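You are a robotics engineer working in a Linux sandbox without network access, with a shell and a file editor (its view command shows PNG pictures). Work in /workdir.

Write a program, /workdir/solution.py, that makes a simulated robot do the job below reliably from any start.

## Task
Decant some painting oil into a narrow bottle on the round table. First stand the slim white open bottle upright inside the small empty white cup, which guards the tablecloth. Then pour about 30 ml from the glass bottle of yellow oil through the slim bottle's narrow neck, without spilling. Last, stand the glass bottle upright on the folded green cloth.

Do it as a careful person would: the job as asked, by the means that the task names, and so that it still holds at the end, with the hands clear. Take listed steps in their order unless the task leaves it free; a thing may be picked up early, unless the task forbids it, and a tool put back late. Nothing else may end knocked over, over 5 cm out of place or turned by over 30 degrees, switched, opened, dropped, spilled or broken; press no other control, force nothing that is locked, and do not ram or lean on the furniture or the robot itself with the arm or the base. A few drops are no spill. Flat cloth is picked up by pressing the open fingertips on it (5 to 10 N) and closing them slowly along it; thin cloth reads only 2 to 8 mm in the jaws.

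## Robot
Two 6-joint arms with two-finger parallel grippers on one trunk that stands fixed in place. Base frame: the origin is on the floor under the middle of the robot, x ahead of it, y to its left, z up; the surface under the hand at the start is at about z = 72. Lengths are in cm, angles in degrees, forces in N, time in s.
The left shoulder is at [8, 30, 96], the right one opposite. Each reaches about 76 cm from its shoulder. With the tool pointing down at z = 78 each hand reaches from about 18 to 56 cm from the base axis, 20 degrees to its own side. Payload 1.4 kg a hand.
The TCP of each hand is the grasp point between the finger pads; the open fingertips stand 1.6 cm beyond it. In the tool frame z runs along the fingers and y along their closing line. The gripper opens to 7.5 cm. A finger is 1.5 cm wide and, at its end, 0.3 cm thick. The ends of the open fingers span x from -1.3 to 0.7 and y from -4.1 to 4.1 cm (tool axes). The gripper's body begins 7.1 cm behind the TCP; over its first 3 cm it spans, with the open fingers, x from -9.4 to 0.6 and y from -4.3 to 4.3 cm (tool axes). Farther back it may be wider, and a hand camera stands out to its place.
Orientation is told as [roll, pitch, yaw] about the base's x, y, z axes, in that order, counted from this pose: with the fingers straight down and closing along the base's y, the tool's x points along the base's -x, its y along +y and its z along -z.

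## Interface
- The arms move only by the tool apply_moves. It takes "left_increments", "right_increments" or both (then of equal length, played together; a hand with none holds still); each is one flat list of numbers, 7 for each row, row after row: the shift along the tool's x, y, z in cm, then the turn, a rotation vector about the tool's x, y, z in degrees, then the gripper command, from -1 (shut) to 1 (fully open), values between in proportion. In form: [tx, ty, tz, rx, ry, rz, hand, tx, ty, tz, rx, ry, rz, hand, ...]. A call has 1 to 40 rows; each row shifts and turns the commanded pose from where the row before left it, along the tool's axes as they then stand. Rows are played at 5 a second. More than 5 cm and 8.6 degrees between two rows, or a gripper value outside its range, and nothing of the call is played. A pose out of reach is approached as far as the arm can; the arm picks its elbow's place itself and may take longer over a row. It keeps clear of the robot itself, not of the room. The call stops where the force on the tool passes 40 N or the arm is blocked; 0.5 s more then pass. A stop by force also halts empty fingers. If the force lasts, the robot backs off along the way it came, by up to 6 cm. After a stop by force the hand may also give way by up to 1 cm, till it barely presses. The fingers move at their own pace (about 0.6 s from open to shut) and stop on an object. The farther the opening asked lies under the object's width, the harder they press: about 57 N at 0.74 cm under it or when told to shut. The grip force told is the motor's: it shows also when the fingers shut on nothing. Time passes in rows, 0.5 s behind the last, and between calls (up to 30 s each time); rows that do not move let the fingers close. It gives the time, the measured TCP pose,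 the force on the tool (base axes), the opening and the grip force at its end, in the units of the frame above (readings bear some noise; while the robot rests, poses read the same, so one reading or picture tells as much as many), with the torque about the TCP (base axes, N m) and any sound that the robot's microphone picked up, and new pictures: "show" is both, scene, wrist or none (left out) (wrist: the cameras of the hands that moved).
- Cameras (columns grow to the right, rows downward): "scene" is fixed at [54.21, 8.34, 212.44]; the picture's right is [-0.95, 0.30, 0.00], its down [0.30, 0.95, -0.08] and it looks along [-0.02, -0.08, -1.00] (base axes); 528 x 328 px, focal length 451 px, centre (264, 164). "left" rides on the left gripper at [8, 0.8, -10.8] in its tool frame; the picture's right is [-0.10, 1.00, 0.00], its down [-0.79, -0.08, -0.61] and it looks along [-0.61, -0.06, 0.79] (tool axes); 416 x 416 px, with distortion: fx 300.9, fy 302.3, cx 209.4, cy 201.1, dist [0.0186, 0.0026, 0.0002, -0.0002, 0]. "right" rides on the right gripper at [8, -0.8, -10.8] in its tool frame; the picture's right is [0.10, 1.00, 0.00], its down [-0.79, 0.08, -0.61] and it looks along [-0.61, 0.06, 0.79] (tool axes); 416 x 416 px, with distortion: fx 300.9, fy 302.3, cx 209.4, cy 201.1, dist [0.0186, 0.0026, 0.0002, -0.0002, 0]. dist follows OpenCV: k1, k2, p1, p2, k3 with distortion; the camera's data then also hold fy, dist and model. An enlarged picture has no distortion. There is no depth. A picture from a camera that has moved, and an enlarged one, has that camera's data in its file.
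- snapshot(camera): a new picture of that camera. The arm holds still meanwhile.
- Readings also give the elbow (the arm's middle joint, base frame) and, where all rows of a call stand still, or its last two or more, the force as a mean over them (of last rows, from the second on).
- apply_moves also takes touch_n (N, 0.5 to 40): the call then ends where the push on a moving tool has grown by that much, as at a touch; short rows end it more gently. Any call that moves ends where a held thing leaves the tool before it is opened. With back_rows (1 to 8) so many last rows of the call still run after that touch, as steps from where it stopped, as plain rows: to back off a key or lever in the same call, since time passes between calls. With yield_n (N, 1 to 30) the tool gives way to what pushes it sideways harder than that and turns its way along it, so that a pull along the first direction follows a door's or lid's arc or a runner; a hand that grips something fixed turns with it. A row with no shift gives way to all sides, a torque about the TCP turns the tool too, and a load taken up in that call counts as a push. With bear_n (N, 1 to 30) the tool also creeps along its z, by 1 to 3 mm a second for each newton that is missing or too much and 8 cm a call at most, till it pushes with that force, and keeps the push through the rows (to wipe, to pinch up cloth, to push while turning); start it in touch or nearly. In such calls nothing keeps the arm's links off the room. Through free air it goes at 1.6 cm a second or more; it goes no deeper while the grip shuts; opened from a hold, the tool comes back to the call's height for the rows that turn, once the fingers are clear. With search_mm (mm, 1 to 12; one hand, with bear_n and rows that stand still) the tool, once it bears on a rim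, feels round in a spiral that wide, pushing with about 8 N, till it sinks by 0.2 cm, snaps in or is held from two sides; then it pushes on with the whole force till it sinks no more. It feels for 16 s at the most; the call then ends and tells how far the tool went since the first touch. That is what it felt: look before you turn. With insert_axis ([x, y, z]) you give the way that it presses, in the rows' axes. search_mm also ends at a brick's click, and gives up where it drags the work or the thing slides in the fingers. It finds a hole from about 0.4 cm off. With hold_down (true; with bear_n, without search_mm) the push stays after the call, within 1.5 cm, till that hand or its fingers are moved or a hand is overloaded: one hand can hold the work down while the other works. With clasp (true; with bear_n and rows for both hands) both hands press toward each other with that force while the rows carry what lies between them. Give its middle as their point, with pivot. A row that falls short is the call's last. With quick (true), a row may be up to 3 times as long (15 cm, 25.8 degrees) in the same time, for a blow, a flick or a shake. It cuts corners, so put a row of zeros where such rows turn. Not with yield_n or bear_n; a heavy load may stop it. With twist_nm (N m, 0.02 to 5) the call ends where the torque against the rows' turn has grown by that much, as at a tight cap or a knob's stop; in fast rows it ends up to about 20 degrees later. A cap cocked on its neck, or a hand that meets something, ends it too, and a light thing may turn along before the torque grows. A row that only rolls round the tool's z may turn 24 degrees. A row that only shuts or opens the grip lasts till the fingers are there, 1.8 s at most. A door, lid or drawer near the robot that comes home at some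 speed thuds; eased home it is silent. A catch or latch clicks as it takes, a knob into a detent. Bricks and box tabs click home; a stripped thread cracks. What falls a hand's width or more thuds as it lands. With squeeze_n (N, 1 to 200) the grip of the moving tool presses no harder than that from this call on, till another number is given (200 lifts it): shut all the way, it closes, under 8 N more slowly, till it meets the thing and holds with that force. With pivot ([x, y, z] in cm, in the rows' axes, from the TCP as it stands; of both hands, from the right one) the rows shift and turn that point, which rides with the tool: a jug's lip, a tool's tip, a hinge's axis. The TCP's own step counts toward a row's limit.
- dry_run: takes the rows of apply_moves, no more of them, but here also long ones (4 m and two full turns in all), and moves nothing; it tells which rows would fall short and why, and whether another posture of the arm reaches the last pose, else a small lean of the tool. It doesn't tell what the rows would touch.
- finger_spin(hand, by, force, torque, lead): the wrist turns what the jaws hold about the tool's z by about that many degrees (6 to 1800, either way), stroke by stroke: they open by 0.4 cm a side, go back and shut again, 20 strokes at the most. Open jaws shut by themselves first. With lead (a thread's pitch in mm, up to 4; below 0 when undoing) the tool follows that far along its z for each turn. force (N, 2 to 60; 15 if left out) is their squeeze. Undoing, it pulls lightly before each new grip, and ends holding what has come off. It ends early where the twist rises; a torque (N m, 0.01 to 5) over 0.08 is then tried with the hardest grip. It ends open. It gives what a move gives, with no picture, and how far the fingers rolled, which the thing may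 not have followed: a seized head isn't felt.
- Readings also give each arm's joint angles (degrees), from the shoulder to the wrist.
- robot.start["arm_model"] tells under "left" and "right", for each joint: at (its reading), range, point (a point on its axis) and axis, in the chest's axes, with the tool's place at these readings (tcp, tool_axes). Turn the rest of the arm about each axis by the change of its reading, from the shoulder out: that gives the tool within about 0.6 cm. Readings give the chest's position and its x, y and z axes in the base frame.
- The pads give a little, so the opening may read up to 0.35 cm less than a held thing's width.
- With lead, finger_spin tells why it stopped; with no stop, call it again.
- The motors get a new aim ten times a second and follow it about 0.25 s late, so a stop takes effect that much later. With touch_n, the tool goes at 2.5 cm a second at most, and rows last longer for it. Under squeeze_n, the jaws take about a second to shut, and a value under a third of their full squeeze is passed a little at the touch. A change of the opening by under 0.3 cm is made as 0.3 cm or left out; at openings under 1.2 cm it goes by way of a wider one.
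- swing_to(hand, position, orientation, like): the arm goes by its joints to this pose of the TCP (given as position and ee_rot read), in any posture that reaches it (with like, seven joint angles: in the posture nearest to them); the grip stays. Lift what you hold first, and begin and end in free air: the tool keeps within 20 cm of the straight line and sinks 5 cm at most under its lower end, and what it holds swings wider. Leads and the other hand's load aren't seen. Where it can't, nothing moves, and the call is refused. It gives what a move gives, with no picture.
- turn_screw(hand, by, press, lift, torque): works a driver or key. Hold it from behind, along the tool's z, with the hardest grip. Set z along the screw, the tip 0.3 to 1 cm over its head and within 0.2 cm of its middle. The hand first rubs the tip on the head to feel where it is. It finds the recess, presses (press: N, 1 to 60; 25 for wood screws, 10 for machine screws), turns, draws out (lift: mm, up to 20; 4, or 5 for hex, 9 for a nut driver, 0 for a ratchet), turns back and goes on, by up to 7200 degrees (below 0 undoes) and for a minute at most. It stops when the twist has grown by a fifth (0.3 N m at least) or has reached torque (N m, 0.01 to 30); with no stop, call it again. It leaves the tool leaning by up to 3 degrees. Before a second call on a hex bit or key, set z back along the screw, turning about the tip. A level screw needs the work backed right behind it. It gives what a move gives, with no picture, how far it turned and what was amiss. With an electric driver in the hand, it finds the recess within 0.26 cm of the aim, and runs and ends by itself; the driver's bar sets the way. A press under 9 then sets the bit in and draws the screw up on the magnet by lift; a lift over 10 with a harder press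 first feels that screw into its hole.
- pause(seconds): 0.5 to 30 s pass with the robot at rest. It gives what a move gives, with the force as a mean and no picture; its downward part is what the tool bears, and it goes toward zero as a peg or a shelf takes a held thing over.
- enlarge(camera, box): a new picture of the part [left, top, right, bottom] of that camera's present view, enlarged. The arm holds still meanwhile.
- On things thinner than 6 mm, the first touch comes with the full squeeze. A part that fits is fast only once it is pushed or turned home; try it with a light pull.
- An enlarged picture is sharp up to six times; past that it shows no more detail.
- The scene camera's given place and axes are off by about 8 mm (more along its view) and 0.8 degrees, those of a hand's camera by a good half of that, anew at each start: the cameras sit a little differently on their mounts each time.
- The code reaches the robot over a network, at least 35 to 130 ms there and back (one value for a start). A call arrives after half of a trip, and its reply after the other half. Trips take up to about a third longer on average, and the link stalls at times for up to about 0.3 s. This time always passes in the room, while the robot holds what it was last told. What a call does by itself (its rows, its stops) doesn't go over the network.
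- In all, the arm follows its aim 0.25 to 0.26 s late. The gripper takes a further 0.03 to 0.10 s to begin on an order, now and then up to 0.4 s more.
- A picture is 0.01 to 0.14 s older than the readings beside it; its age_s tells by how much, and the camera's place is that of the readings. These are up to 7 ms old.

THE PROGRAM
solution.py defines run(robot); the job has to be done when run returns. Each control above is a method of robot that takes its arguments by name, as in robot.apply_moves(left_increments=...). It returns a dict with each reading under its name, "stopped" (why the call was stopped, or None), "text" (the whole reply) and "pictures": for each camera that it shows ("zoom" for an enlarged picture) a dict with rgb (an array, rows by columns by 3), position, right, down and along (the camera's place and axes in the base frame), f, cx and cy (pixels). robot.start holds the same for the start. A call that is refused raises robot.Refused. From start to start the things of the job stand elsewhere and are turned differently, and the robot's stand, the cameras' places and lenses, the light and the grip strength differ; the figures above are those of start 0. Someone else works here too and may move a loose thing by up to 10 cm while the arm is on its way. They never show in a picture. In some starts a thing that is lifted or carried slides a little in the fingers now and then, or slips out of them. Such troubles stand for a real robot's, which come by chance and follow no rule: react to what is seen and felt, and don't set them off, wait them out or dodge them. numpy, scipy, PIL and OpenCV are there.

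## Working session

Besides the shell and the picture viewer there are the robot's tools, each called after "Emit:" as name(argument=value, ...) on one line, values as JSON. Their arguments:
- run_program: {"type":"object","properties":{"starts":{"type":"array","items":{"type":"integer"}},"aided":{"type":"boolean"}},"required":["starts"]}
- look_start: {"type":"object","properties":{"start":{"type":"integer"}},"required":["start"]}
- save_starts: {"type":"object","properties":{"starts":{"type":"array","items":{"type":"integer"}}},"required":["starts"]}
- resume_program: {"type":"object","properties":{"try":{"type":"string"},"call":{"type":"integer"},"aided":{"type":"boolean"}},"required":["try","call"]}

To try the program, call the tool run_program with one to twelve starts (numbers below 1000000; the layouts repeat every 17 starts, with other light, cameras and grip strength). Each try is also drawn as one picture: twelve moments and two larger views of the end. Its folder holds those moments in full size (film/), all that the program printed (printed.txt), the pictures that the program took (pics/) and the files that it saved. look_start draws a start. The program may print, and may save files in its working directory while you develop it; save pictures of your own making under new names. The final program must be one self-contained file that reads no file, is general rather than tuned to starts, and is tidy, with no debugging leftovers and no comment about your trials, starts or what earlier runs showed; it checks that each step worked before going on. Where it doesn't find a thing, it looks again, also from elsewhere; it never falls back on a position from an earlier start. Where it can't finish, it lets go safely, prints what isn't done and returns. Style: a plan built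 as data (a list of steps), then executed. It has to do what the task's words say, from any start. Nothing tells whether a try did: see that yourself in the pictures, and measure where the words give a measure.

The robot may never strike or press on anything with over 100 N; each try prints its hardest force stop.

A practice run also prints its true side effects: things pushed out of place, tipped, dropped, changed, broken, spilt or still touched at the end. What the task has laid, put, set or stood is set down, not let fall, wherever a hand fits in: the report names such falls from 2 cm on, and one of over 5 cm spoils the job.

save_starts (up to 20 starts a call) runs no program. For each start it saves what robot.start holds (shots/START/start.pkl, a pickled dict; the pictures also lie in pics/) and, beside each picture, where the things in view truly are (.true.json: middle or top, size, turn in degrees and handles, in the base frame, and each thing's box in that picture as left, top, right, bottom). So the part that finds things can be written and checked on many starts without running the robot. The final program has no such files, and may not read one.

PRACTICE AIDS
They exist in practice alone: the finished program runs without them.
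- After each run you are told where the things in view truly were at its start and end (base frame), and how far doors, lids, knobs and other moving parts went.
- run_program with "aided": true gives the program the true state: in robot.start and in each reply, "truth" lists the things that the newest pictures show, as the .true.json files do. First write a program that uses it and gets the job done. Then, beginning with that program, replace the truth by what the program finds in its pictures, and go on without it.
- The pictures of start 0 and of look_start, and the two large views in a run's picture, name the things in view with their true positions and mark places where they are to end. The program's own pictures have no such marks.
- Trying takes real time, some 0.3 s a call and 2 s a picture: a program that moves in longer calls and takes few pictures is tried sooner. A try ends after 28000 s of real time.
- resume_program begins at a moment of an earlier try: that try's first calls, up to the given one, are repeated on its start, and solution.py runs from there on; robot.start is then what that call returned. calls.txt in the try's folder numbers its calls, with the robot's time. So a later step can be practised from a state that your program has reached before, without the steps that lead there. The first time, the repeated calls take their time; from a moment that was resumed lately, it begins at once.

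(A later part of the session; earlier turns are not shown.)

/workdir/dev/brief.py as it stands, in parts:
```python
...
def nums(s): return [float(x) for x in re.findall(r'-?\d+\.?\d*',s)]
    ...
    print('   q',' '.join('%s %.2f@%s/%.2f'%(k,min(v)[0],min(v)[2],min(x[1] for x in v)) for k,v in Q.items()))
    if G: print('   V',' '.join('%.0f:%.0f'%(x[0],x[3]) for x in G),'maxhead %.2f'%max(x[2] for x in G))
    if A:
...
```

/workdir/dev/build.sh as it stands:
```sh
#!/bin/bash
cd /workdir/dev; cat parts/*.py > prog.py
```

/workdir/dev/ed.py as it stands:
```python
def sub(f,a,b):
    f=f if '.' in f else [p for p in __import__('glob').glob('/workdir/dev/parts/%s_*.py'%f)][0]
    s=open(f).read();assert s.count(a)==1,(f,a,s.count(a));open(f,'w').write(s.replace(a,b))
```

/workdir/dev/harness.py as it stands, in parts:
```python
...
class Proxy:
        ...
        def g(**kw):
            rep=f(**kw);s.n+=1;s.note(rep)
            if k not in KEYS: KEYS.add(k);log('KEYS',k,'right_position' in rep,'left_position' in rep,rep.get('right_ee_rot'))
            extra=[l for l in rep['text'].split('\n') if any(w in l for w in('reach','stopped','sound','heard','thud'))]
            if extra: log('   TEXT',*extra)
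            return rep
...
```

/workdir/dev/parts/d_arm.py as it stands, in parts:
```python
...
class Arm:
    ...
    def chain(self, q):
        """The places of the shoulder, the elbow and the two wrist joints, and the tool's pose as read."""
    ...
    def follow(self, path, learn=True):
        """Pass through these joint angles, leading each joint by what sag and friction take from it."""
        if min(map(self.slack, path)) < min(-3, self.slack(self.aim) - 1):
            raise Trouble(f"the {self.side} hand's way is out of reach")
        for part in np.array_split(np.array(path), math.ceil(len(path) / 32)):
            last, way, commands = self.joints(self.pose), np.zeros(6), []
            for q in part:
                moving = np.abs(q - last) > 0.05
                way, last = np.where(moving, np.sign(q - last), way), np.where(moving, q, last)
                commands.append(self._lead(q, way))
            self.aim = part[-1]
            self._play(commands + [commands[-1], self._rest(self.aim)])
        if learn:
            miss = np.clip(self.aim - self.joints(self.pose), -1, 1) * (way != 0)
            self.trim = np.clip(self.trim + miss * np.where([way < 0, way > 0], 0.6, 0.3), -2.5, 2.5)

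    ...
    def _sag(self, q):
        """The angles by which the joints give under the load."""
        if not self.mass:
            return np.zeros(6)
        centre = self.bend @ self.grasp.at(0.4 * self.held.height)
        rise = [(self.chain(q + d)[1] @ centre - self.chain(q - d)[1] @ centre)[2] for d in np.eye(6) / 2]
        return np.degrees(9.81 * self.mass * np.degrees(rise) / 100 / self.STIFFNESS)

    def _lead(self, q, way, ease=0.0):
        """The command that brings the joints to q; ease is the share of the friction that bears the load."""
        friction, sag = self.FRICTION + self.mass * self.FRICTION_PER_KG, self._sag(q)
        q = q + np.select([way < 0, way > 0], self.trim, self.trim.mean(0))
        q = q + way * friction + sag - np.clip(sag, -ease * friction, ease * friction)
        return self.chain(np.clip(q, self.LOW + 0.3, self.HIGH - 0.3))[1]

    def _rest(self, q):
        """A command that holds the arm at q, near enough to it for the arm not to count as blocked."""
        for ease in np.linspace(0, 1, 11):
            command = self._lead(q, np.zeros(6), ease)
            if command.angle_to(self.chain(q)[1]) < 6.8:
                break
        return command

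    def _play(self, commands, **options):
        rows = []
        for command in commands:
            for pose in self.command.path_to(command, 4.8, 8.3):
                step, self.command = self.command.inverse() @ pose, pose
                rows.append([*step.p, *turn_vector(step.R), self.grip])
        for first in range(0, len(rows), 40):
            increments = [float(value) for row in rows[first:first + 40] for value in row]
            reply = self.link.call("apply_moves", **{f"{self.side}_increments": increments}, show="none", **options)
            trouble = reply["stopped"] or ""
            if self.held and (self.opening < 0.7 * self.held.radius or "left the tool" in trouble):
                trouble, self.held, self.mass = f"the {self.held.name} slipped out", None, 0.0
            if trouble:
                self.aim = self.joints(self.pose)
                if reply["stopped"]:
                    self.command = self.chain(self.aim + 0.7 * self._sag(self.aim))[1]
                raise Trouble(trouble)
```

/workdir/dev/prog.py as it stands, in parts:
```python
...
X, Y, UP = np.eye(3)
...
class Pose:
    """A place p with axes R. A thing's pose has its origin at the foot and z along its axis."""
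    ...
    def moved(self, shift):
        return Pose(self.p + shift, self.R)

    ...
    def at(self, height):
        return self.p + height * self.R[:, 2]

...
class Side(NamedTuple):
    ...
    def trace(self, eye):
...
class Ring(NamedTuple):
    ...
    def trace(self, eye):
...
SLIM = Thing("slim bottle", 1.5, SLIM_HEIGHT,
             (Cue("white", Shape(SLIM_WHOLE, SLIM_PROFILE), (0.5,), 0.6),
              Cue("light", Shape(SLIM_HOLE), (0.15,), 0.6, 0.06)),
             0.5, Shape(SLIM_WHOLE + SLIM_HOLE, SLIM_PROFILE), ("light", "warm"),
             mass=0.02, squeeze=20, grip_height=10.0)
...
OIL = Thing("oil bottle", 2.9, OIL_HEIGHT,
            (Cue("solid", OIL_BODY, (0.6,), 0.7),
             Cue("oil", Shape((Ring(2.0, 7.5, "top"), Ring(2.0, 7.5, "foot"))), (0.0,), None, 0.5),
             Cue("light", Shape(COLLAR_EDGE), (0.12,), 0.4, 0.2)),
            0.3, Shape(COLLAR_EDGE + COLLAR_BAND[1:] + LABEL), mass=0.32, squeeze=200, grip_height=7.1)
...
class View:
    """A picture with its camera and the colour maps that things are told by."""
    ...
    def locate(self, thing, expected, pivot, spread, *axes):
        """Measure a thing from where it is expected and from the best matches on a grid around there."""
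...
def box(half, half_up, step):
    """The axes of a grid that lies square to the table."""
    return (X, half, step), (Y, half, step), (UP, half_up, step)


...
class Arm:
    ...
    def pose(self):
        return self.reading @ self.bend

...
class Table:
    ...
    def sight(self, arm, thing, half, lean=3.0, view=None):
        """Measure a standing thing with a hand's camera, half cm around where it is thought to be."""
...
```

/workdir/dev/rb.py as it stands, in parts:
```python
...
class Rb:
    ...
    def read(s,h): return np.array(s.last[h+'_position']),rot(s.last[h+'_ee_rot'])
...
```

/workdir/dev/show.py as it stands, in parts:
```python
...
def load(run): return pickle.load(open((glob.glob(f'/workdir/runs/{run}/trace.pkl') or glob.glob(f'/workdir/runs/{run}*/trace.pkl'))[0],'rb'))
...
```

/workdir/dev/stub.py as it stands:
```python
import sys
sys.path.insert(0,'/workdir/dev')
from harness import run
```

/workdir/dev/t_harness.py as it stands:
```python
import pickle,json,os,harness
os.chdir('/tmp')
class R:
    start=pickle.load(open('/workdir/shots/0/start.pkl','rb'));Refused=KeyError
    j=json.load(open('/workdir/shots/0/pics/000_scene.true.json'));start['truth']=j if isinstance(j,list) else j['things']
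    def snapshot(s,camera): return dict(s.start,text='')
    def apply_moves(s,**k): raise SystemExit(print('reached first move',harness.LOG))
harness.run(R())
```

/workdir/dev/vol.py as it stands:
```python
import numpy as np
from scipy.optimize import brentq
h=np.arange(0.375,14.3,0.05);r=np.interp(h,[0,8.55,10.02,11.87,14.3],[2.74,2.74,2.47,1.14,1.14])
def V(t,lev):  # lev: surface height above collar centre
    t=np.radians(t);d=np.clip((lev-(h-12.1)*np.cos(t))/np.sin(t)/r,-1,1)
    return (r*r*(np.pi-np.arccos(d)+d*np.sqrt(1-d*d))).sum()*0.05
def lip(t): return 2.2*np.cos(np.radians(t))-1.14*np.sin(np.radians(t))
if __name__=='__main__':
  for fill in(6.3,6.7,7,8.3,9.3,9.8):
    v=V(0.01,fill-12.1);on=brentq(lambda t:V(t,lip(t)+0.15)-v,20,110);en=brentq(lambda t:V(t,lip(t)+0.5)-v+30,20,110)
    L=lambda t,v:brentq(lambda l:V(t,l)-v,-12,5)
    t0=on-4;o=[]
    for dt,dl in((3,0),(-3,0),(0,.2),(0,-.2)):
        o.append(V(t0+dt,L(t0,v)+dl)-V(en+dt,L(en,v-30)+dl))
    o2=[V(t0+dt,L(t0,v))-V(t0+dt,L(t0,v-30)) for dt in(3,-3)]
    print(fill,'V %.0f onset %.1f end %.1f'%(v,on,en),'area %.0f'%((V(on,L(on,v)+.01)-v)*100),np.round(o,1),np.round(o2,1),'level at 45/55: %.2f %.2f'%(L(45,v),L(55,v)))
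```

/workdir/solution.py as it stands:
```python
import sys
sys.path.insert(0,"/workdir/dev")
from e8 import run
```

```bash
cd /workdir/dev; python - <<'E'
from ed import sub
s=open('parts/d_arm.py').read()
a=s.index('    def _lead(');b=s.index('    def _play(')
new='''    def _lead(self, q, way=None):
        """The command that brings the joints to q, each turning back (-1) or forth (1). With no way it is
        one that holds them there, friction bearing a share of the load, so the arm does not count as blocked."""
        friction, sag = self.FRICTION + self.mass * self.FRICTION_PER_KG, self._sag(q)
        if way is None:
            way = -np.clip(sag / friction, -0.7, 0.7)
        q = q + sag + way * friction + ((1 - way) * self.trim[0] + (1 + way) * self.trim[1]) / 2
        return self.chain(np.clip(q, self.LOW + 0.3, self.HIGH - 0.3))[1]

'''
open('parts/d_arm.py','w').write(s[:a]+new+s[b:])
sub('d','self._rest(self.aim)','self._lead(self.aim)')
E
./build.sh
grep -E "^(2[0-9]|3[0-7]) " ../runs/028_start108/trace.txt | cut -c1-190; cat t_pour.py | head -40
```

```text
20 t52   inhand true-own [-0.16 -0.47  1.13] tilt 1 own 0
20 t52   flanks q 0.86 foot [0.03 0.02 0.  ] d [ 0.02 -0.04 -0.  ]
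20 t52   see RIM sc 0.87 q 0.87 (0.11 0.87 0.87 0.87) d [-0.75 -1.07  0.73] lean [-0.3  0.1 -0. ] true-place [ 0.29  0.49 -0.81]
21 t55 l 4 at [57.6  6.2 86. ] err [-0.12 -0.02 -0.28] dq [ 0.   0.2  0.1  0.  -0.4  0.1] sl 31 op 2.89 T [58.   6.7 84.8] 1
22 t55   inhand true-own [-0.14 -0.68  1.1 ] tilt 1 own 0
22 t55   flanks q 0.84 foot [-0.04 -0.07  0.  ] d [-0.   -0.14  0.  ]
22 t55   see RIM sc 1.00 q 1.00 (1.00 1.00) d [-0.1  -0.04 -0.1 ] lean [-0.3  0.2  0. ] true-place [ 0.39  0.53 -0.71]
23 t57 l 3 at [57.8  6.2 84.6] err [ 0.11 -0.01  0.12] dq [ 0.   0.1 -0.4  0.3  0.1 -0. ] sl 32 op 2.89 T [58.2  6.7 83.3] 1
24 t58 l 2 at [57.7  6.3 84.2] err [-0.    0.09  0.15] dq [ 0.1 -0.2 -0.   0.3 -0.   0.1] sl 32 op 2.89 T [58.1  6.8 83. ] 1
25 t60 l 3 at [57.6  6.2 83.6] err [-0.05 -0.02 -0.02] dq [-0.  -0.1  0.2 -0.2  0.   0.1] sl 32 op 2.89 T [58.1  6.6 82.3] 1
26 t61 l 2 at [57.7  6.2 83.5] err [ 0.05 -0.04  0.22] dq [-0.  -0.2 -0.1  0.2 -0.   0. ] sl 32 op 2.89 T [58.2  6.6 82.2] 1
27 t63 l 2 at [57.6  6.2 82.8] err [-0.05  0.02  0.01] dq [ 0.  -0.1  0.3 -0.2 -0.1  0. ] sl 32 op 2.89 T [58.   6.7 81.6] 1
28 t64 l 2 at [57.7  6.2 82.7] err [0.05 0.02 0.23] dq [ 0.  -0.3  0.1 -0.1 -0.  -0. ] sl 32 op 2.89 T [58.1  6.6 81.4] 1
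29 t65 l 2 at [57.6  6.2 82.1] err [-0.1  -0.03  0.05] dq [-0.1 -0.2  0.1  0.2  0.   0. ] sl 32 op 2.89 T [58.   6.7 80.9] 1
30 t67 l 2 at [57.8  6.2 81.8] err [0.06 0.03 0.21] dq [ 0.1 -0.2 -0.   0.1 -0.1  0. ] sl 32 op 2.89 T [58.1  6.6 80.6] 1
31 t68 l 2 at [57.7  6.2 81.4] err [0.04 0.02 0.16] dq [ 0.1 -0.2  0.   0.  -0.1  0.1] sl 32 op 2.89 T [58.1  6.6 80.2] 1
32 t70 l 2 at [57.9  6.1 81.2] err [ 0.21 -0.1   0.33] dq [ 0.  -0.2  0.  -0.6 -0.   0.1] sl 32 op 2.89 T [58.4  6.5 79.9] 1
33 t71 l 2 at [58.   6.  81.2] err [ 0.26 -0.2   0.72] dq [-0.1 -0.6 -0.2 -0.2 -0.1  0.1] sl 33 op 2.89 T [58.4  6.5 79.9] 2
34 t73 l 3 at [57.8  6.2 81.2] err [0.09 0.03 0.  ] dq [ 0.1  0.   0.1 -0.4 -0.   0. ] sl 32 op 2.89 T [58.2  6.6 79.9] 1
35 t75 MOVED mixing cup [58.   6.6 75.5] -> [57.8  6.  75.5] tilt 0
36 t78 l 9 at [55.8  7.1 91.3] err [ 0.01  0.06 -0.02] dq [ 0.1 -0.1  0.3 -0.4 -0.   0. ] sl 32 op 7.48
36 t78 ## see that it stands upright
37 t83 l 17 at [47.5 14.9 88.7] err [ 0.13 -0.    0.18] dq [ 0.  -0.1 -0.3  0.1  0.   0.1] sl 37 op 7.48
import pickle
from draw import *
import vol
np.set_printoptions(suppress=True,linewidth=200,precision=2)
L=pickle.load(open('../runs/010_start15/log.pkl','rb'))
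def mount(h):
    tp=tool_pose(L[0],h);f=View(L[0]['pictures'][h]).fit(FINGERS,tp,tp.p,(.3,.3,.3,.3),.8,colour='dark');return -(f.place-tp.p)@tp.R
M={h:mount(h) for h in('left','right')};print(M)
RING=COLLAR.shape#(Ring(1.48,11.85,'foot'),Ring(1.48,12.35,'top',0.5),Ring(1.28,12.35,'upper')))
BAND=Shape((Ring(1.48,11.85,'lower'),Ring(1.28,12.35,'upper')))
MOUTH=NECK.shape#SLIM_TOP+SLIM_HOLE+(Side(1.48,9,1.48,12),),SLIM_DISCS)
def T(r,n): return np.array([t['centre'] for t in r['truth'] if t['name'].startswith(n) and 'centre' in t][0])
tp=tool_pose(L[18],'right');G=tp.inverse()@Pose(T(L[18],'lins')-7.15*UP);slim=T(L[11],'empty')-7.5*UP
lp=tool_pose(L[13],'left');C=Pose(lp.R@M['left']);v=View(L[13]['pictures']['left'],C)
import time
def look(v,th,e,pivot,spread,*axes,reach=.7):
    t0=time.time();feet=grid(e.p,*axes);sc=v.match(th,feet,e.R);f=v.fit(th.shape,e,pivot,spread,reach,feet[sc.argmax()]-e.p)
    print('  ',th.name,'score %.2f q %.2f'%(sc.max(),f.quality),feet[sc.argmax()]-e.p,f.place-e.p,f.seen.R[:,2],'%.2fs'%(time.time()-t0));return f
c=look(v,CUP,Pose(slim-.4*UP),lp.p,(2,2,.8,3),(X,3,.5),(Y,3,.5),(UP,2,.5))
it=[(CUP.shape,c.seen,(0,255,0))]
s=look(v,NECK,Pose(c.seen.at(.4),c.seen.R),c.seen.p,(.7,.7,.2,1.5),(X,1.5,.3),(Y,1.5,.3),reach=.4)
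ims=[];zs=[overlay(L[13]['pictures']['left'],v,it+[(NECK.shape,s.seen,(255,0,0))],1)]
U=Pose().turned(-turn_vector(s.seen.R),lp.p);C=U@C;S=U@s.seen
def level(v,B):
    a=B.R[:,2];side=unit(np.cross(UP,a));side*=np.sign(side@(v.eye-B.p));up=unit(UP-a*a[2])
    h=np.arange(7.8,11.5,.1);r=np.interp(h,[0,8.55,10.02,11.87,14.3],[2.74,2.74,2.47,1.14,1.14]);lev=np.arange(-4.5,.6,.02)[:,None]
    u=(lev-(h-12.1)*a[2])/up[2];w=np.sqrt(np.maximum(r*r-u*u,0))
    P=B.p+h[:,None]*a+u[...,None]*up+w[...,None]*side
    d=np.nan_to_num(v.sample(v.maps['amber'],P-.08*UP)-v.sample(v.maps['amber'],P+.08*UP))*(w>.3)
    sc=d.sum(1);k=sc.argmax();return lev[k,0],sc[k],P[k][w[k]>.3]
for i,r in enumerate(L):
    if 'clock' in r: last=r
    if i<18 or i>56: continue
    tp=tool_pose(last,'right')
    if 'right' in r['pictures']:
        pic=r['pictures']['right'];v=View(pic,Pose(tp.R@M['right']))
        f=v.fit(RING,tp@G,tp.p,(.4,.4,.4,2),0.8 if i==18 else 0.3);g=tp.inverse()@f.seen
        if i==18: G=g
        if i>20:
            m=v.fit(MOUTH,Pose(slim),slim+15*UP,(1,1,1,3),1.0 if i<23 else 0.6);slim=m.seen.at(15)-15*UP
```

```bash
cd /workdir/dev; cat multi.py; python multi.py 3 1.0 028/108=10,20,22; ls ../runs/028_start108/film
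```

```text
"""multi.py cols scale RUN:n[,n..] ...   (prefix r to rerun locate)"""
import sys
from replay import *
ims=[]
for a in sys.argv[3:]:
    run,ns=a.lstrip('r').split('=');R=load(run.replace('/','_start'))
    for r in select(R,ns.split(',')):
        if a[0]=='r': redo(r)
        ims.append(draw(r,float(sys.argv[2])*(416/528 if r['pic']['rgb'].shape[1]==528 else 1)))
sheet(ims,int(sys.argv[1]))
00_0s.png
01_11s.png
02_40s.png
03_55s.png
04_71s.png
05_88s.png
06_109s.png
07_132s.png
08_154s.png
09_183s.png
10_214s.png
11_232s.png
```

View /workdir/dev/m.png

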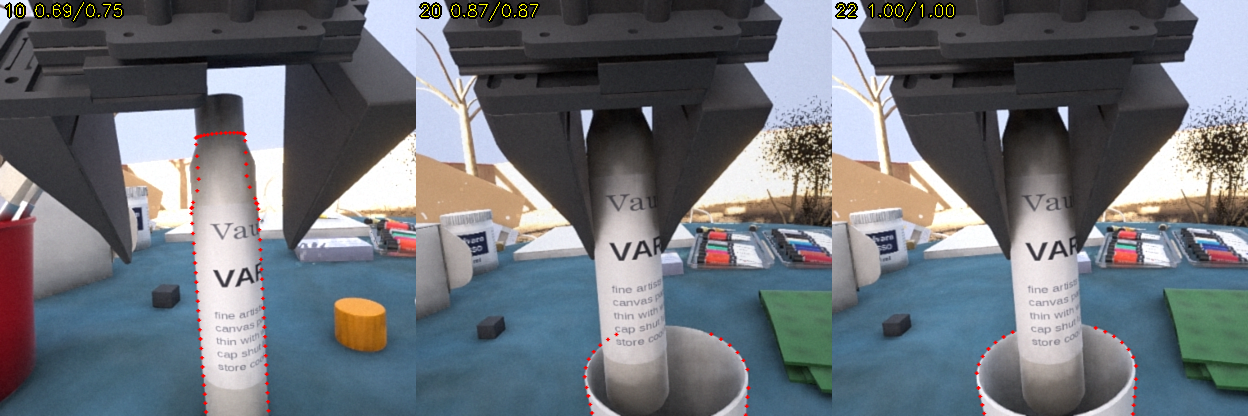

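```bash
cd /workdir/dev; for d in ../runs/02[68]*; do echo $d $(grep "see SLIM" $d/trace.txt | sed -E 's/.* q ([0-9.]+) .* d \[ *([-0-9.]+) +([-0-9.]+) +([-0-9.]+) *\].*true-place.* ([-0-9.]+) *\]/q\1 dz \4 (\5);/') $(grep "inhand" $d/trace.txt | sed -n 3p | cut -d'[' -f2 | cut -d']' -f1) "| rel z" $(grep -B1 "## see that" $d/trace.txt >/dev/null; grep " l 3 at" $d/trace.txt | grep "79.9\]" | tail -1 | cut -d'[' -f2 | cut -d']' -f1) $(grep "see RIM" $d/trace.txt | tail -1 | sed -E 's/.*true-place.* ([-0-9.]+) *\]/rim \1/'); done; python multi.py 3 1.0 028/108=4,6,8
```

```text
../runs/026_start109 q0.77 dz 2.21 (-2.21); q0.95 dz -1.04 (-1.18); q0.91 dz -0.16 (-1.02); q0.89 dz -0.1 (-0.92); 0. -0.85 -0.88 | rel z rim -1.09
../runs/026_start111 q0.69 dz 0.2 (-0.2); q0.86 dz 0.15 (-0.35); q0.94 dz 0.21 (-0.56); q0.84 dz 0. (-0.56); -0.13 -0.48 -0.65 | rel z 66.5 6. 83.2 rim -0.91
../runs/026_start112 q0.97 dz 0.76 (-0.76); q0.92 dz 0.21 (-0.97); q0.96 dz 0.23 (-1.19); q0.85 dz 0.04 (-1.23); -0.26 -0.25 -1.09 | rel z 60.9 17.4 83.8 rim -1.27
../runs/026_start118 q0.97 dz 0.29 (-0.29); q0.84 dz 0.2 (-0.49); q0.92 dz 0.24 (-0.73); q0.93 dz 0. (-0.73); -0.21 -0.24 -0.77 | rel z rim -0.93
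../runs/028_start103 q0.93 dz -1.09 (1.09); q0.85 dz -0.6 (1.69); q0.95 dz 0.29 (1.4); q0.82 dz 0.15 (1.25); -0.11 0.69 1.44 | rel z 56.8 16.7 81.2 rim 1.33
../runs/028_start104 q0.58 dz 1.38 (-1.38); q0.87 dz -1.36 (-0.02); q0.90 dz -0.37 (0.35); q0.85 dz 0.06 (0.3); -0.23 0.05 0.24 | rel z 56. 3.6 82.2 rim -0.21
../runs/028_start107 q0.94 dz 0.03 (-0.03); q0.80 dz -0.34 (0.31); q0.83 dz 0. (0.31); q0.84 dz 0.1 (0.21); -0.49 0.34 0.02 | rel z 62.6 8.1 82.9 rim -0.19
../runs/028_start108 q0.94 dz 0.35 (-0.35); q0.81 dz -0.23 (-0.11); q0.74 dz -0.58 (0.47); q0.75 dz -0.63 (1.1); -0.16 -0.47 1.13 | rel z 57.8 6.2 81.2 rim -0.71
../runs/028_start114 q0.92 dz -0.25 (0.25); q0.88 dz -0.18 (0.43); q0.85 dz -0.15 (0.58); q0.92 dz 0.23 (0.35); q0.85 dz -0.01 (0.37); -0.31 0.3 0.03 | rel z 55.4 13.6 82.5 rim 0.06
../runs/028_start115 q0.95 dz 0.53 (-0.53); q0.86 dz -0.48 (-0.05); q0.82 dz 0.15 (-0.2); q0.87 dz 0.2 (-0.4); -0.34 -0.49 -1.08 | rel z 51.9 2.2 83. rim -1.22
../runs/028_start116 q0.98 dz 1. (-1.); q0.95 dz 0.89 (-1.89); q0.96 dz 0.07 (-1.96); q0.83 dz -0.46 (-1.5); -0.35 -1.25 -1.67 | rel z 57.6 7.1 84. rim -2.17
../runs/028_start117 q0.93 dz -0.01 (0.01); q0.83 dz 0.1 (-0.09); q0.84 dz 0.23 (-0.32); q0.82 dz -0.06 (-0.26); -0.06 -0.18 -0.16 | rel z 61.6 5.3 82.8 rim -0.47
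```

View /workdir/dev/m.png

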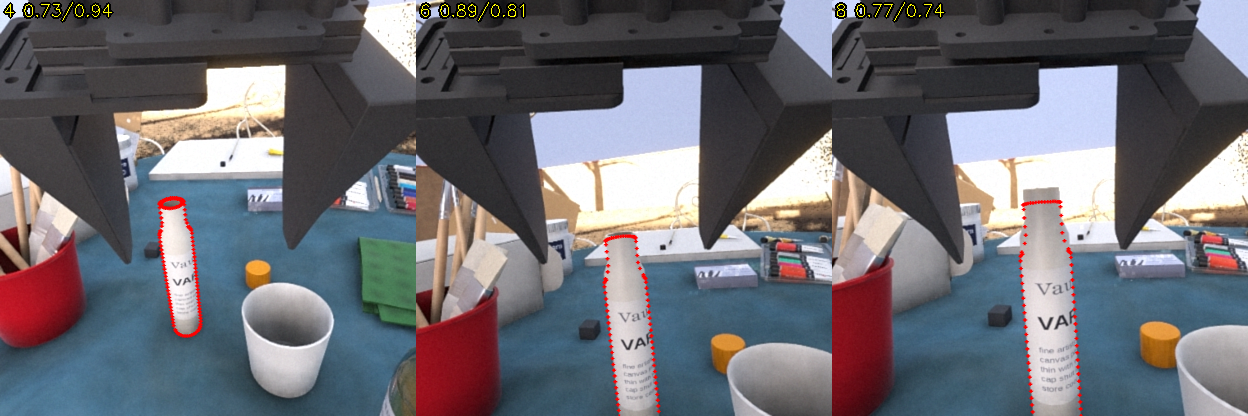

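```bash
cd /workdir/dev; cat replay.py t_replay.py; grep "see SLIM" ../runs/028_start108/trace.txt ../runs/028_start116/trace.txt | cut -c1-170
```

```text
"""replay.py RUN [cols scale n | n:m[:step]]: rerun the recorded locate calls with the present code."""
import sys,time
from show import *
np.set_printoptions(suppress=True,linewidth=200,precision=2)
def select(R,args):
    sel=[]
    for a in args:
        if ':' in a:
            b=[int(x) for x in a.split(':')];sel+=[r for r in R if b[0]<=r['n']<=b[1]][::b[2] if len(b)>2 else 1]
        else: sel+=[r for r in R if r['n']==int(a)]
    return sel
def redo(r,quiet=False):
    v=View(r['pic'],Pose(*r['corr']))
    for m in r['marks']:
        if 'thing' not in m: continue
        t0=time.time();old=Pose(*m['seen']);E=Pose(*m['expected'])
        try: f=v.locate(getattr(prog,m['thing']),E,m['pivot'],m['spread'],*m['axes'])
        except Trouble as e: print(r['n'],m['thing'],'FAIL','was q %.2f'%m['q']);continue
        if not quiet: print(r['n'],m['thing'],'q %.2f (was %.2f)'%(f.quality,m['q']),'d',f.place-E.p,'top moved',f.seen.at(12)-old.at(12),'%.2fs'%(time.time()-t0))
        m['seen']=(f.seen.p,f.seen.R);m['q']=f.quality
if __name__=='__main__':
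    R=load(sys.argv[1]);sel=select(R,sys.argv[4:]) if len(sys.argv)>4 else R
    for r in sel: redo(r)
    if len(sys.argv)>4: sheet([draw(r,float(sys.argv[3])) for r in sel],int(sys.argv[2]))
"""t_replay.py GLOB THINGS: rerun the recorded locates; quality and shift against the record."""
import glob,sys
from show import *
np.set_printoptions(suppress=True,precision=2,linewidth=200)
S={}
for f in sorted(glob.glob('/workdir/runs/%s*/trace.pkl'%sys.argv[1])):
    for r in pickle.load(open(f,'rb')):
        for m in r['marks']:
            if m.get('thing') in sys.argv[2:]:
                v=View(r['pic'],Pose(*r['corr']));E=Pose(*m['expected']);th=getattr(prog,m['thing']);tag='%s/%d %s'%(f.split('/')[-2],r['n'],m['thing'])
                try: s=v.locate(th,E,m['pivot'],m['spread'],*m['axes'])
                except Trouble: print(tag,'FAIL was %.2f'%m['q']);continue
                d=s.seen.at(th.height)-Pose(*m['seen']).at(th.height);S.setdefault(m['thing'],[]).append([m['q'],s.quality,*d])
                if np.linalg.norm(d)>0.2 or s.quality<0.62: print(tag,'q %.2f was %.2f'%(s.quality,m['q']),d)
for k,a in S.items(): print(k,len(a),'median',np.median(a,0),'min',np.min(a,0))
../runs/028_start108/trace.txt:4 t11   see SLIM sc 0.73 q 0.94 (0.09 0.94) d [-0.72  1.9   0.35] lean [-2.2 -3.1  0. ] true-place [ 0.92 -1.   -0.35]
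../runs/028_start108/trace.txt:6 t16   see SLIM sc 0.89 q 0.81 (0.85 0.81 0.85 0.85 0.85) d [ 0.32 -0.2  -0.23] lean [-1.8  1.2  0. ] true-place [ 0.6  -0.79 -0.11]
../runs/028_start108/trace.txt:8 t19   see SLIM sc 0.77 q 0.74 (0.20 0.74 0.40 0.74 0.75) d [ 0.17 -0.53 -0.58] lean [-0.   0.2 -0. ] true-place [ 0.42 -0.27  0.47]
../runs/028_start108/trace.txt:10 t22   see SLIM sc 0.69 q 0.75 (0.14 0.44 0.75 0.16 0.69) d [ 0.1  -0.56 -0.63] lean [-0.1  0.   0. ] true-place [0.33 0.3  1.1 ]
../runs/028_start116/trace.txt:4 t12   see SLIM sc 0.96 q 0.98 (0.57 0.98) d [0.25 0.28 1.  ] lean [-1.4 -7.5  0. ] true-place [ 0.75  0.12 -1.  ]
../runs/028_start116/trace.txt:6 t18   see SLIM sc 0.78 q 0.95 (0.95 0.78 0.74) d [-0.33 -0.12  0.89] lean [-1.8  1.1 -0. ] true-place [ 1.08  0.24 -1.89]
../runs/028_start116/trace.txt:8 t21   see SLIM sc 0.62 q 0.96 (0.96 0.12 0.96) d [ 0.19 -0.29  0.07] lean [ 0.1  0.3 -0. ] true-place [ 0.89  0.53 -1.96]
../runs/028_start116/trace.txt:10 t24   see SLIM sc 0.55 q 0.83 (0.21 0.46 0.18 0.83 0.80) d [ 0.18 -0.43 -0.46] lean [-0.1  0.1  0. ] true-place [ 0.71  0.96 -1.5 ]
```

```bash
cd /workdir/dev; cat > t_zlim.py <<'E'
import glob,sys
from show import *
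np.set_printoptions(suppress=True,precision=2,linewidth=200)
for f in sorted(glob.glob('/workdir/runs/02[4568]*/trace.pkl')):
    out=[];z=0
    for r in pickle.load(open(f,'rb')):
        for m in r['marks']:
            if m.get('thing') in('SLIM','OIL') and m['spread'][3]<=1.0:
                half=m['spread'][0]
                if half==1.5: z=0
                v=View(r['pic'],Pose(*r['corr']));E0=Pose(*m['expected']);E=E0.moved(z*UP);th=getattr(prog,m['thing'])
                try: s=v.locate(th,E,m['pivot'],(half,half,.3,m['spread'][3]),*box(half,half/6,half/6))
                except Trouble: out.append('FAIL');continue
                old=Pose(*m['seen']);z=s.seen.p[2]-old.p[2];d=np.linalg.norm((s.seen.at(10)-old.at(10))[:2])
                out.append('%s q%.2f/%.2f dz%+.2f/%+.2f xy%.2f'%(m['thing'][0],s.quality,m['q'],s.place[2]-E.p[2],old.p[2]-E0.p[2],d))
    print(f.split('/')[-2][4:],' | '.join(out))
E
python t_zlim.py
```

```text
start17 S q0.88/0.83 dz-0.06/-0.31 xy0.04 | S q0.85/0.78 dz-0.07/-0.07 xy0.04 | O q0.83/0.83 dz+0.10/+0.11 xy0.01 | O q0.76/0.76 dz+0.01/-0.01 xy0.00
start105 S q0.95/0.75 dz+0.02/+0.00 xy0.04 | S q0.91/0.81 dz+0.06/+0.06 xy0.01 | O q0.72/0.68 dz+0.16/+0.17 xy0.01 | O q0.83/0.77 dz+0.10/+0.10 xy0.00 | O q0.79/0.79 dz-0.03/-0.07 xy0.00 | O q0.98/0.98 dz-0.14/-0.15 xy0.00
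start109 S q0.93/0.76 dz-0.07/-0.08 xy0.01 | S q0.89/0.75 dz-0.01/-0.05 xy0.01 | O q0.80/0.80 dz+0.08/+0.10 xy0.01 | O q0.85/0.84 dz+0.06/+0.05 xy0.00
start110 S q0.76/0.46 dz-0.19/-0.31 xy0.13 | S q0.88/0.48 dz+0.12/+0.10 xy0.11 | O q0.81/0.81 dz+0.15/+0.17 xy0.01 | O q0.85/0.84 dz+0.10/+0.08 xy0.00
start111 S q0.88/0.65 dz+0.12/-0.24 xy0.04 | S q0.73/0.63 dz+0.15/+0.33 xy0.02 | O q0.88/0.87 dz+0.11/+0.13 xy0.01 | O q0.99/0.99 dz+0.02/+0.00 xy0.00
start112 S q0.92/0.74 dz-0.00/-0.03 xy0.02 | S q0.93/0.82 dz+0.00/+0.01 xy0.01 | O q0.87/0.86 dz+0.16/+0.15 xy0.01 | O q0.88/0.86 dz-0.04/-0.07 xy0.00
start118 S q0.87/0.79 dz+0.31/+0.33 xy0.00 | S q0.88/0.82 dz+0.04/+0.04 xy0.00 | O q0.83/0.83 dz+0.22/+0.26 xy0.01 | O q0.91/0.90 dz+0.07/+0.05 xy0.00
start109 S q0.90/0.91 dz-0.14/-0.16 xy0.02 | S q0.89/0.89 dz-0.10/-0.10 xy0.00 | O q0.82/0.81 dz+0.06/+0.09 xy0.01 | O q0.87/0.87 dz+0.08/+0.07 xy0.00
start111 S q0.94/0.94 dz+0.19/+0.21 xy0.01 | S q0.85/0.84 dz+0.01/+0.00 xy0.02 | O q0.87/0.87 dz+0.03/+0.03 xy0.00 | O q0.98/0.98 dz+0.03/+0.02 xy0.00
start112 S q0.94/0.96 dz+0.21/+0.21 xy0.00 | S q0.85/0.85 dz+0.05/+0.04 xy0.00 | O q0.83/0.83 dz-0.02/-0.05 xy0.00 | O q0.91/0.89 dz-0.12/-0.13 xy0.01
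start118 S q0.92/0.92 dz+0.22/+0.23 xy0.01 | S q0.93/0.93 dz+0.01/+0.00 xy0.00 | O q0.82/0.81 dz+0.22/+0.26 xy0.01 | O q0.77/0.77 dz+0.06/+0.04 xy0.00 | O q0.79/0.79 dz+0.09/+0.12 xy0.00 | O q0.91/0.90 dz+0.12/+0.11 xy0.00
start103 S q0.95/0.95 dz+0.27/+0.29 xy0.01 | S q0.91/0.82 dz-0.09/+0.15 xy0.02 | O q0.84/0.84 dz+0.09/+0.12 xy0.01 | O q0.77/0.76 dz+0.20/+0.20 xy0.00
start104 S q0.90/0.90 dz-0.35/-0.40 xy0.01 | S q0.85/0.85 dz+0.05/+0.06 xy0.00 | O q0.89/0.89 dz+0.10/+0.09 xy0.01 | O q0.89/0.88 dz-0.14/-0.17 xy0.00
start107 S q0.83/0.83 dz+0.00/+0.01 xy0.00 | S q0.84/0.84 dz+0.08/+0.10 xy0.01 | O q0.98/0.98 dz+0.09/+0.07 xy0.01 | O q0.89/0.89 dz+0.00/-0.00 xy0.00
start108 S q0.92/0.74 dz+0.26/-0.59 xy0.03 | S q0.86/0.75 dz+0.20/-0.63 xy0.04 | O q0.81/0.81 dz+0.04/+0.02 xy0.00 | O q0.97/0.97 dz-0.03/-0.04 xy0.00
start114 S q0.92/0.92 dz+0.22/+0.22 xy0.01 | S q0.85/0.85 dz-0.01/-0.01 xy0.00 | O q0.87/0.87 dz+0.03/+0.02 xy0.00 | O q0.98/0.98 dz+0.02/+0.01 xy0.00
start115 S q0.82/0.82 dz+0.14/+0.12 xy0.01 | S q0.84/0.87 dz+0.19/+0.20 xy0.03 | O q0.86/0.86 dz+0.05/+0.07 xy0.00 | O q0.93/0.94 dz+0.07/+0.06 xy0.00
start116 S q0.96/0.96 dz+0.07/+0.05 xy0.01 | S q0.95/0.83 dz-0.01/-0.46 xy0.07 | O q0.90/0.90 dz+0.02/+0.00 xy0.00 | O q0.93/0.93 dz-0.02/-0.02 xy0.00
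start117 S q0.84/0.84 dz+0.22/+0.23 xy0.01 | S q0.82/0.82 dz-0.05/-0.06 xy0.00 | O q0.78/0.77 dz+0.09/+0.12 xy0.01 | O q0.77/0.79 dz+0.12/+0.12 xy0.00
```

```bash
cd /workdir/dev; python - <<'E'
from ed import sub
sub('e','''    def sight(self, arm, thing, half, lean=3.0, view=None):
        """Measure a standing thing with a hand's camera, half cm around where it is thought to be."""
        view, expected = view or arm.view(), Pose(self.places[thing])
        axes = box(half, min(half, 2.5), min(0.5, half / 6))
        try:
            sighting = view.locate(thing, expected, arm.pose.p, (half, half, 0.8, lean), *axes)''','''    def sight(self, arm, thing, half, half_up=2.5, lean=3.0, view=None):
        """Measure a standing thing with a hand's camera, in a box around where it is thought to be."""
        view, expected = view or arm.view(), Pose(self.places[thing])
        spread, axes = (half, half, min(0.8, 1.5 * half_up), lean), box(half, half_up, min(0.5, half / 6))
        try:
            sighting = view.locate(thing, expected, arm.pose.p, spread, *axes)''')
sub('g','self.sight(arm, thing, 3.0, 2.5).seen','self.sight(arm, thing, 3.0, 1.5, 2.5).seen')
sub('g','''        for distance, half, lean in ((5, 1.5, 1.0), (0, 1.0, 0.3)):''','''        for distance, doubt in ((5, (1.5, 0.25, 1.0)), (0, (1.0, 0.2, 0.3))):''')
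sub('g','self.sight(arm, thing, half, lean).seen','self.sight(arm, thing, *doubt).seen')
sub('g','self.sight(arm, OIL, 2).seen','self.sight(arm, OIL, 2, 2).seen')
sub('g','''        """After a setback: free the fingers, lift what is held and clear the view."""
''','''        """After a setback: free the fingers, lift what is held and clear the view."""
        if OIL not in self.stood:
            self.stood.discard(SLIM)
''')
sub('b','grip_height=10.0','grip_height=10.2')
E
./build.sh; python t_harness.py | cut -c1-80; cp stub.py ../solution.py
python - <<'E'
s=open('/workdir/dev/brief.py').read()
s=s.replace("    if G: print(","""    g=np.array([nums(l[l.index(' q ['):])[:6] for l in L if ' GAP ' in l and l[0].isdigit()])
    if len(g): print('   rest j4 max %.1f norm max %.1f mean %.1f'%(np.abs(g[:,3]).max(),np.linalg.norm(g,axis=1).max(),np.linalg.norm(g,axis=1).mean()))
    if G: print(""")
open('/workdir/dev/brief.py','w').write(s)
E
```

```text
reached first move ['0 t0   see FINGERS sc 0.97 q 0.99 (0.19 0.99) d [ 0.42  0.5
```

Emit:
run_program(starts=[103,120,121], aided=true)

```text
start 103: the program ran to its end; ended at 205 s after 136 calls; force stops 0; side effects: none; picture: runs/032_start103/film.png
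truly, at the start (base frame, cm): empty varnish bottle middle [61.9, 24.3, 79.5], turned 75.0 degrees; mixing cup top [56.1, 16.1, 72.4], turned 48.0 degrees; linseed oil bottle middle [40.6, -0.8, 79.1], turned -131.0 degrees; folded cleaning cloth middle [53.7, -14.2, 73.0], turned -89.0 degrees; water tub middle [50.3, -41.3, 78.2], turned -153.0 degrees; mixing cup middle [56.1, 16.1, 75.5], turned 48.0 degrees; paint tube middle [65.2, -30.9, 72.7], turned 130.0 degrees; paint tube middle [66.8, -32.6, 72.7], turned 130.0 degrees; tube cap middle [68.8, -27.8, 73.1], turned 130.0 degrees; paint tube middle [68.4, -34.3, 72.7], turned 130.0 degrees; white bottle cap middle [33.9, 1.4, 73.1], turned -135.0 degrees; narrow white paintbrush middle [72.8, 28.8, 79.2], turned -157.0 degrees; tube cap middle [70.4, -29.6, 73.1], turned 130.0 degrees; paint tube middle [69.7, -36.3, 72.7], turned 130.0 degrees; tube cap middle [72.0, -31.3, 73.1], turned 130.0 degrees; red brush pot middle [73.8, 30.3, 77.0], turned -135.0 degrees
truly, at the end (base frame, cm): empty varnish bottle middle [56.8, 16.0, 79.9], turned 33.0 degrees; mixing cup top [56.2, 16.1, 72.4], turned 48.0 degrees; linseed oil bottle middle [55.6, -13.2, 81.2], turned -149.0 degrees; folded cleaning cloth middle [53.7, -14.2, 73.0], turned -89.0 degrees; water tub middle [50.3, -41.3, 78.2], turned -153.0 degrees; mixing cup middle [56.2, 16.1, 75.5], turned 48.0 degrees; white bottle cap middle [33.9, 1.4, 73.1], turned -135.0 degrees; paint tube middle [65.2, -30.9, 72.7], turned 130.0 degrees; paint tube middle [66.8, -32.6, 72.7], turned 130.0 degrees
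truly, parts that move: charcoal box tray slides from 0 (shut) to 82 (open) mm: 0 at the start, 0 to 0 on the way, 0 at the end
done, with about 30 ml poured

start 120: the program ran to its end; ended at 300 s after 109 calls; force stops 0; side effects: none; picture: runs/032_start120/film.png
truly, at the start (base frame, cm): empty varnish bottle middle [61.9, 24.3, 79.5], turned 75.0 degrees; mixing cup top [56.1, 16.1, 72.4], turned 48.0 degrees; linseed oil bottle middle [40.6, -0.8, 79.1], turned -131.0 degrees; folded cleaning cloth middle [53.7, -14.2, 73.0], turned -89.0 degrees; water tub middle [50.3, -41.3, 78.2], turned -153.0 degrees; mixing cup middle [56.1, 16.1, 75.5], turned 48.0 degrees; paint tube middle [65.2, -30.9, 72.7], turned 130.0 degrees; paint tube middle [66.8, -32.6, 72.7], turned 130.0 degrees; white bottle cap middle [33.9, 1.4, 73.1], turned -135.0 degrees; tube cap middle [68.8, -27.8, 73.1], turned 130.0 degrees; paint tube middle [68.4, -34.3, 72.7], turned 130.0 degrees; narrow white paintbrush middle [72.8, 28.8, 79.2], turned -157.0 degrees; tube cap middle [70.4, -29.6, 73.1], turned 130.0 degrees; paint tube middle [69.7, -36.3, 72.7], turned 130.0 degrees; red brush pot middle [73.8, 30.3, 77.0], turned -135.0 degrees; paint tube middle [71.5, -37.9, 72.7], turned 130.0 degrees
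truly, at the end (base frame, cm): empty varnish bottle middle [54.2, 16.3, 79.6], turned 50.0 degrees; mixing cup top [56.2, 16.1, 72.4], turned 48.0 degrees; linseed oil bottle middle [40.7, -0.6, 79.1], turned -128.0 degrees; folded cleaning cloth middle [53.7, -14.2, 73.0], turned -89.0 degrees; water tub middle [50.3, -41.3, 78.2], turned -153.0 degrees; mixing cup middle [56.2, 16.1, 75.5], turned 48.0 degrees; white bottle cap middle [33.9, 1.4, 73.1], turned -135.0 degrees; paint tube middle [65.2, -30.9, 72.7], turned 130.0 degrees
truly, parts that move: charcoal box tray slides from 0 (shut) to 82 (open) mm: 0 at the start, 0 to 0 on the way, 0 at the end
setback: stopped in row 6 (right hand): the arm was blocked; the commanded pose is now the measured one
looking again: the slim bottle's neck is not where it was expected
looking again: the slim bottle's neck is not where it was expected
looking again: the slim bottle's neck is not where it was expected
setback: the slim bottle does not stand in the cup
setback: the slim bottle is not to be seen
setback: the slim bottle is not to be seen
setback: the slim bottle is not to be seen
setback: the slim bottle is not to be seen
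setback: the slim bottle is not to be seen
not done: find the things; pick up the slim bottle; stand the slim bottle in the cup; see that it stands upright; pour 30 ml into the slim bottle; stand the oil bottle on the cloth; take the hands clear

start 121: the program ran to its end; ended at 278 s after 166 calls; force stops 0; side effects: none; picture: runs/032_start121/film.png
truly, at the start (base frame, cm): empty varnish bottle middle [65.5, 11.4, 79.5], turned -148.0 degrees; mixing cup top [55.9, 3.5, 72.4], turned -154.0 degrees; linseed oil bottle middle [45.0, -7.1, 79.1], turned 20.0 degrees; folded cleaning cloth middle [60.5, -17.3, 73.0], turned 85.0 degrees; water tub middle [50.3, -48.4, 78.2], turned -153.0 degrees; white bottle cap middle [33.9, -5.7, 73.1], turned -135.0 degrees; paint tube middle [65.2, -37.9, 72.7], turned 130.0 degrees; paint tube middle [66.8, -39.7, 72.7], turned 130.0 degrees; tube cap middle [68.8, -34.9, 73.1], turned 130.0 degrees; mixing cup middle [55.9, 3.5, 75.5], turned -154.0 degrees; paint tube middle [68.4, -41.4, 72.7], turned 130.0 degrees; narrow white paintbrush middle [72.8, 21.7, 79.2], turned -157.0 degrees; tube cap middle [70.4, -36.7, 73.1], turned 130.0 degrees; wide orange flat paintbrush middle [76.0, 28.8, 83.9], turned -107.0 degrees; red brush pot middle [73.8, 23.2, 77.0], turned -135.0 degrees; paint tube middle [69.7, -43.4, 72.7], turned 130.0 degrees
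truly, at the end (base frame, cm): empty varnish bottle middle [56.3, 3.0, 79.9], turned -159.0 degrees; mixing cup top [55.9, 3.5, 72.4], turned -154.0 degrees; linseed oil bottle middle [60.2, -16.0, 81.2], turned 7.0 degrees; folded cleaning cloth middle [60.5, -17.3, 73.0], turned 85.0 degrees; water tub middle [50.3, -48.4, 78.2], turned -153.0 degrees; white bottle cap middle [33.9, -5.7, 73.1], turned -135.0 degrees; paint tube middle [65.2, -37.9, 72.7], turned 130.0 degrees
setback: the slim bottle does not line up with the cup
done, with about 29 ml poured
```

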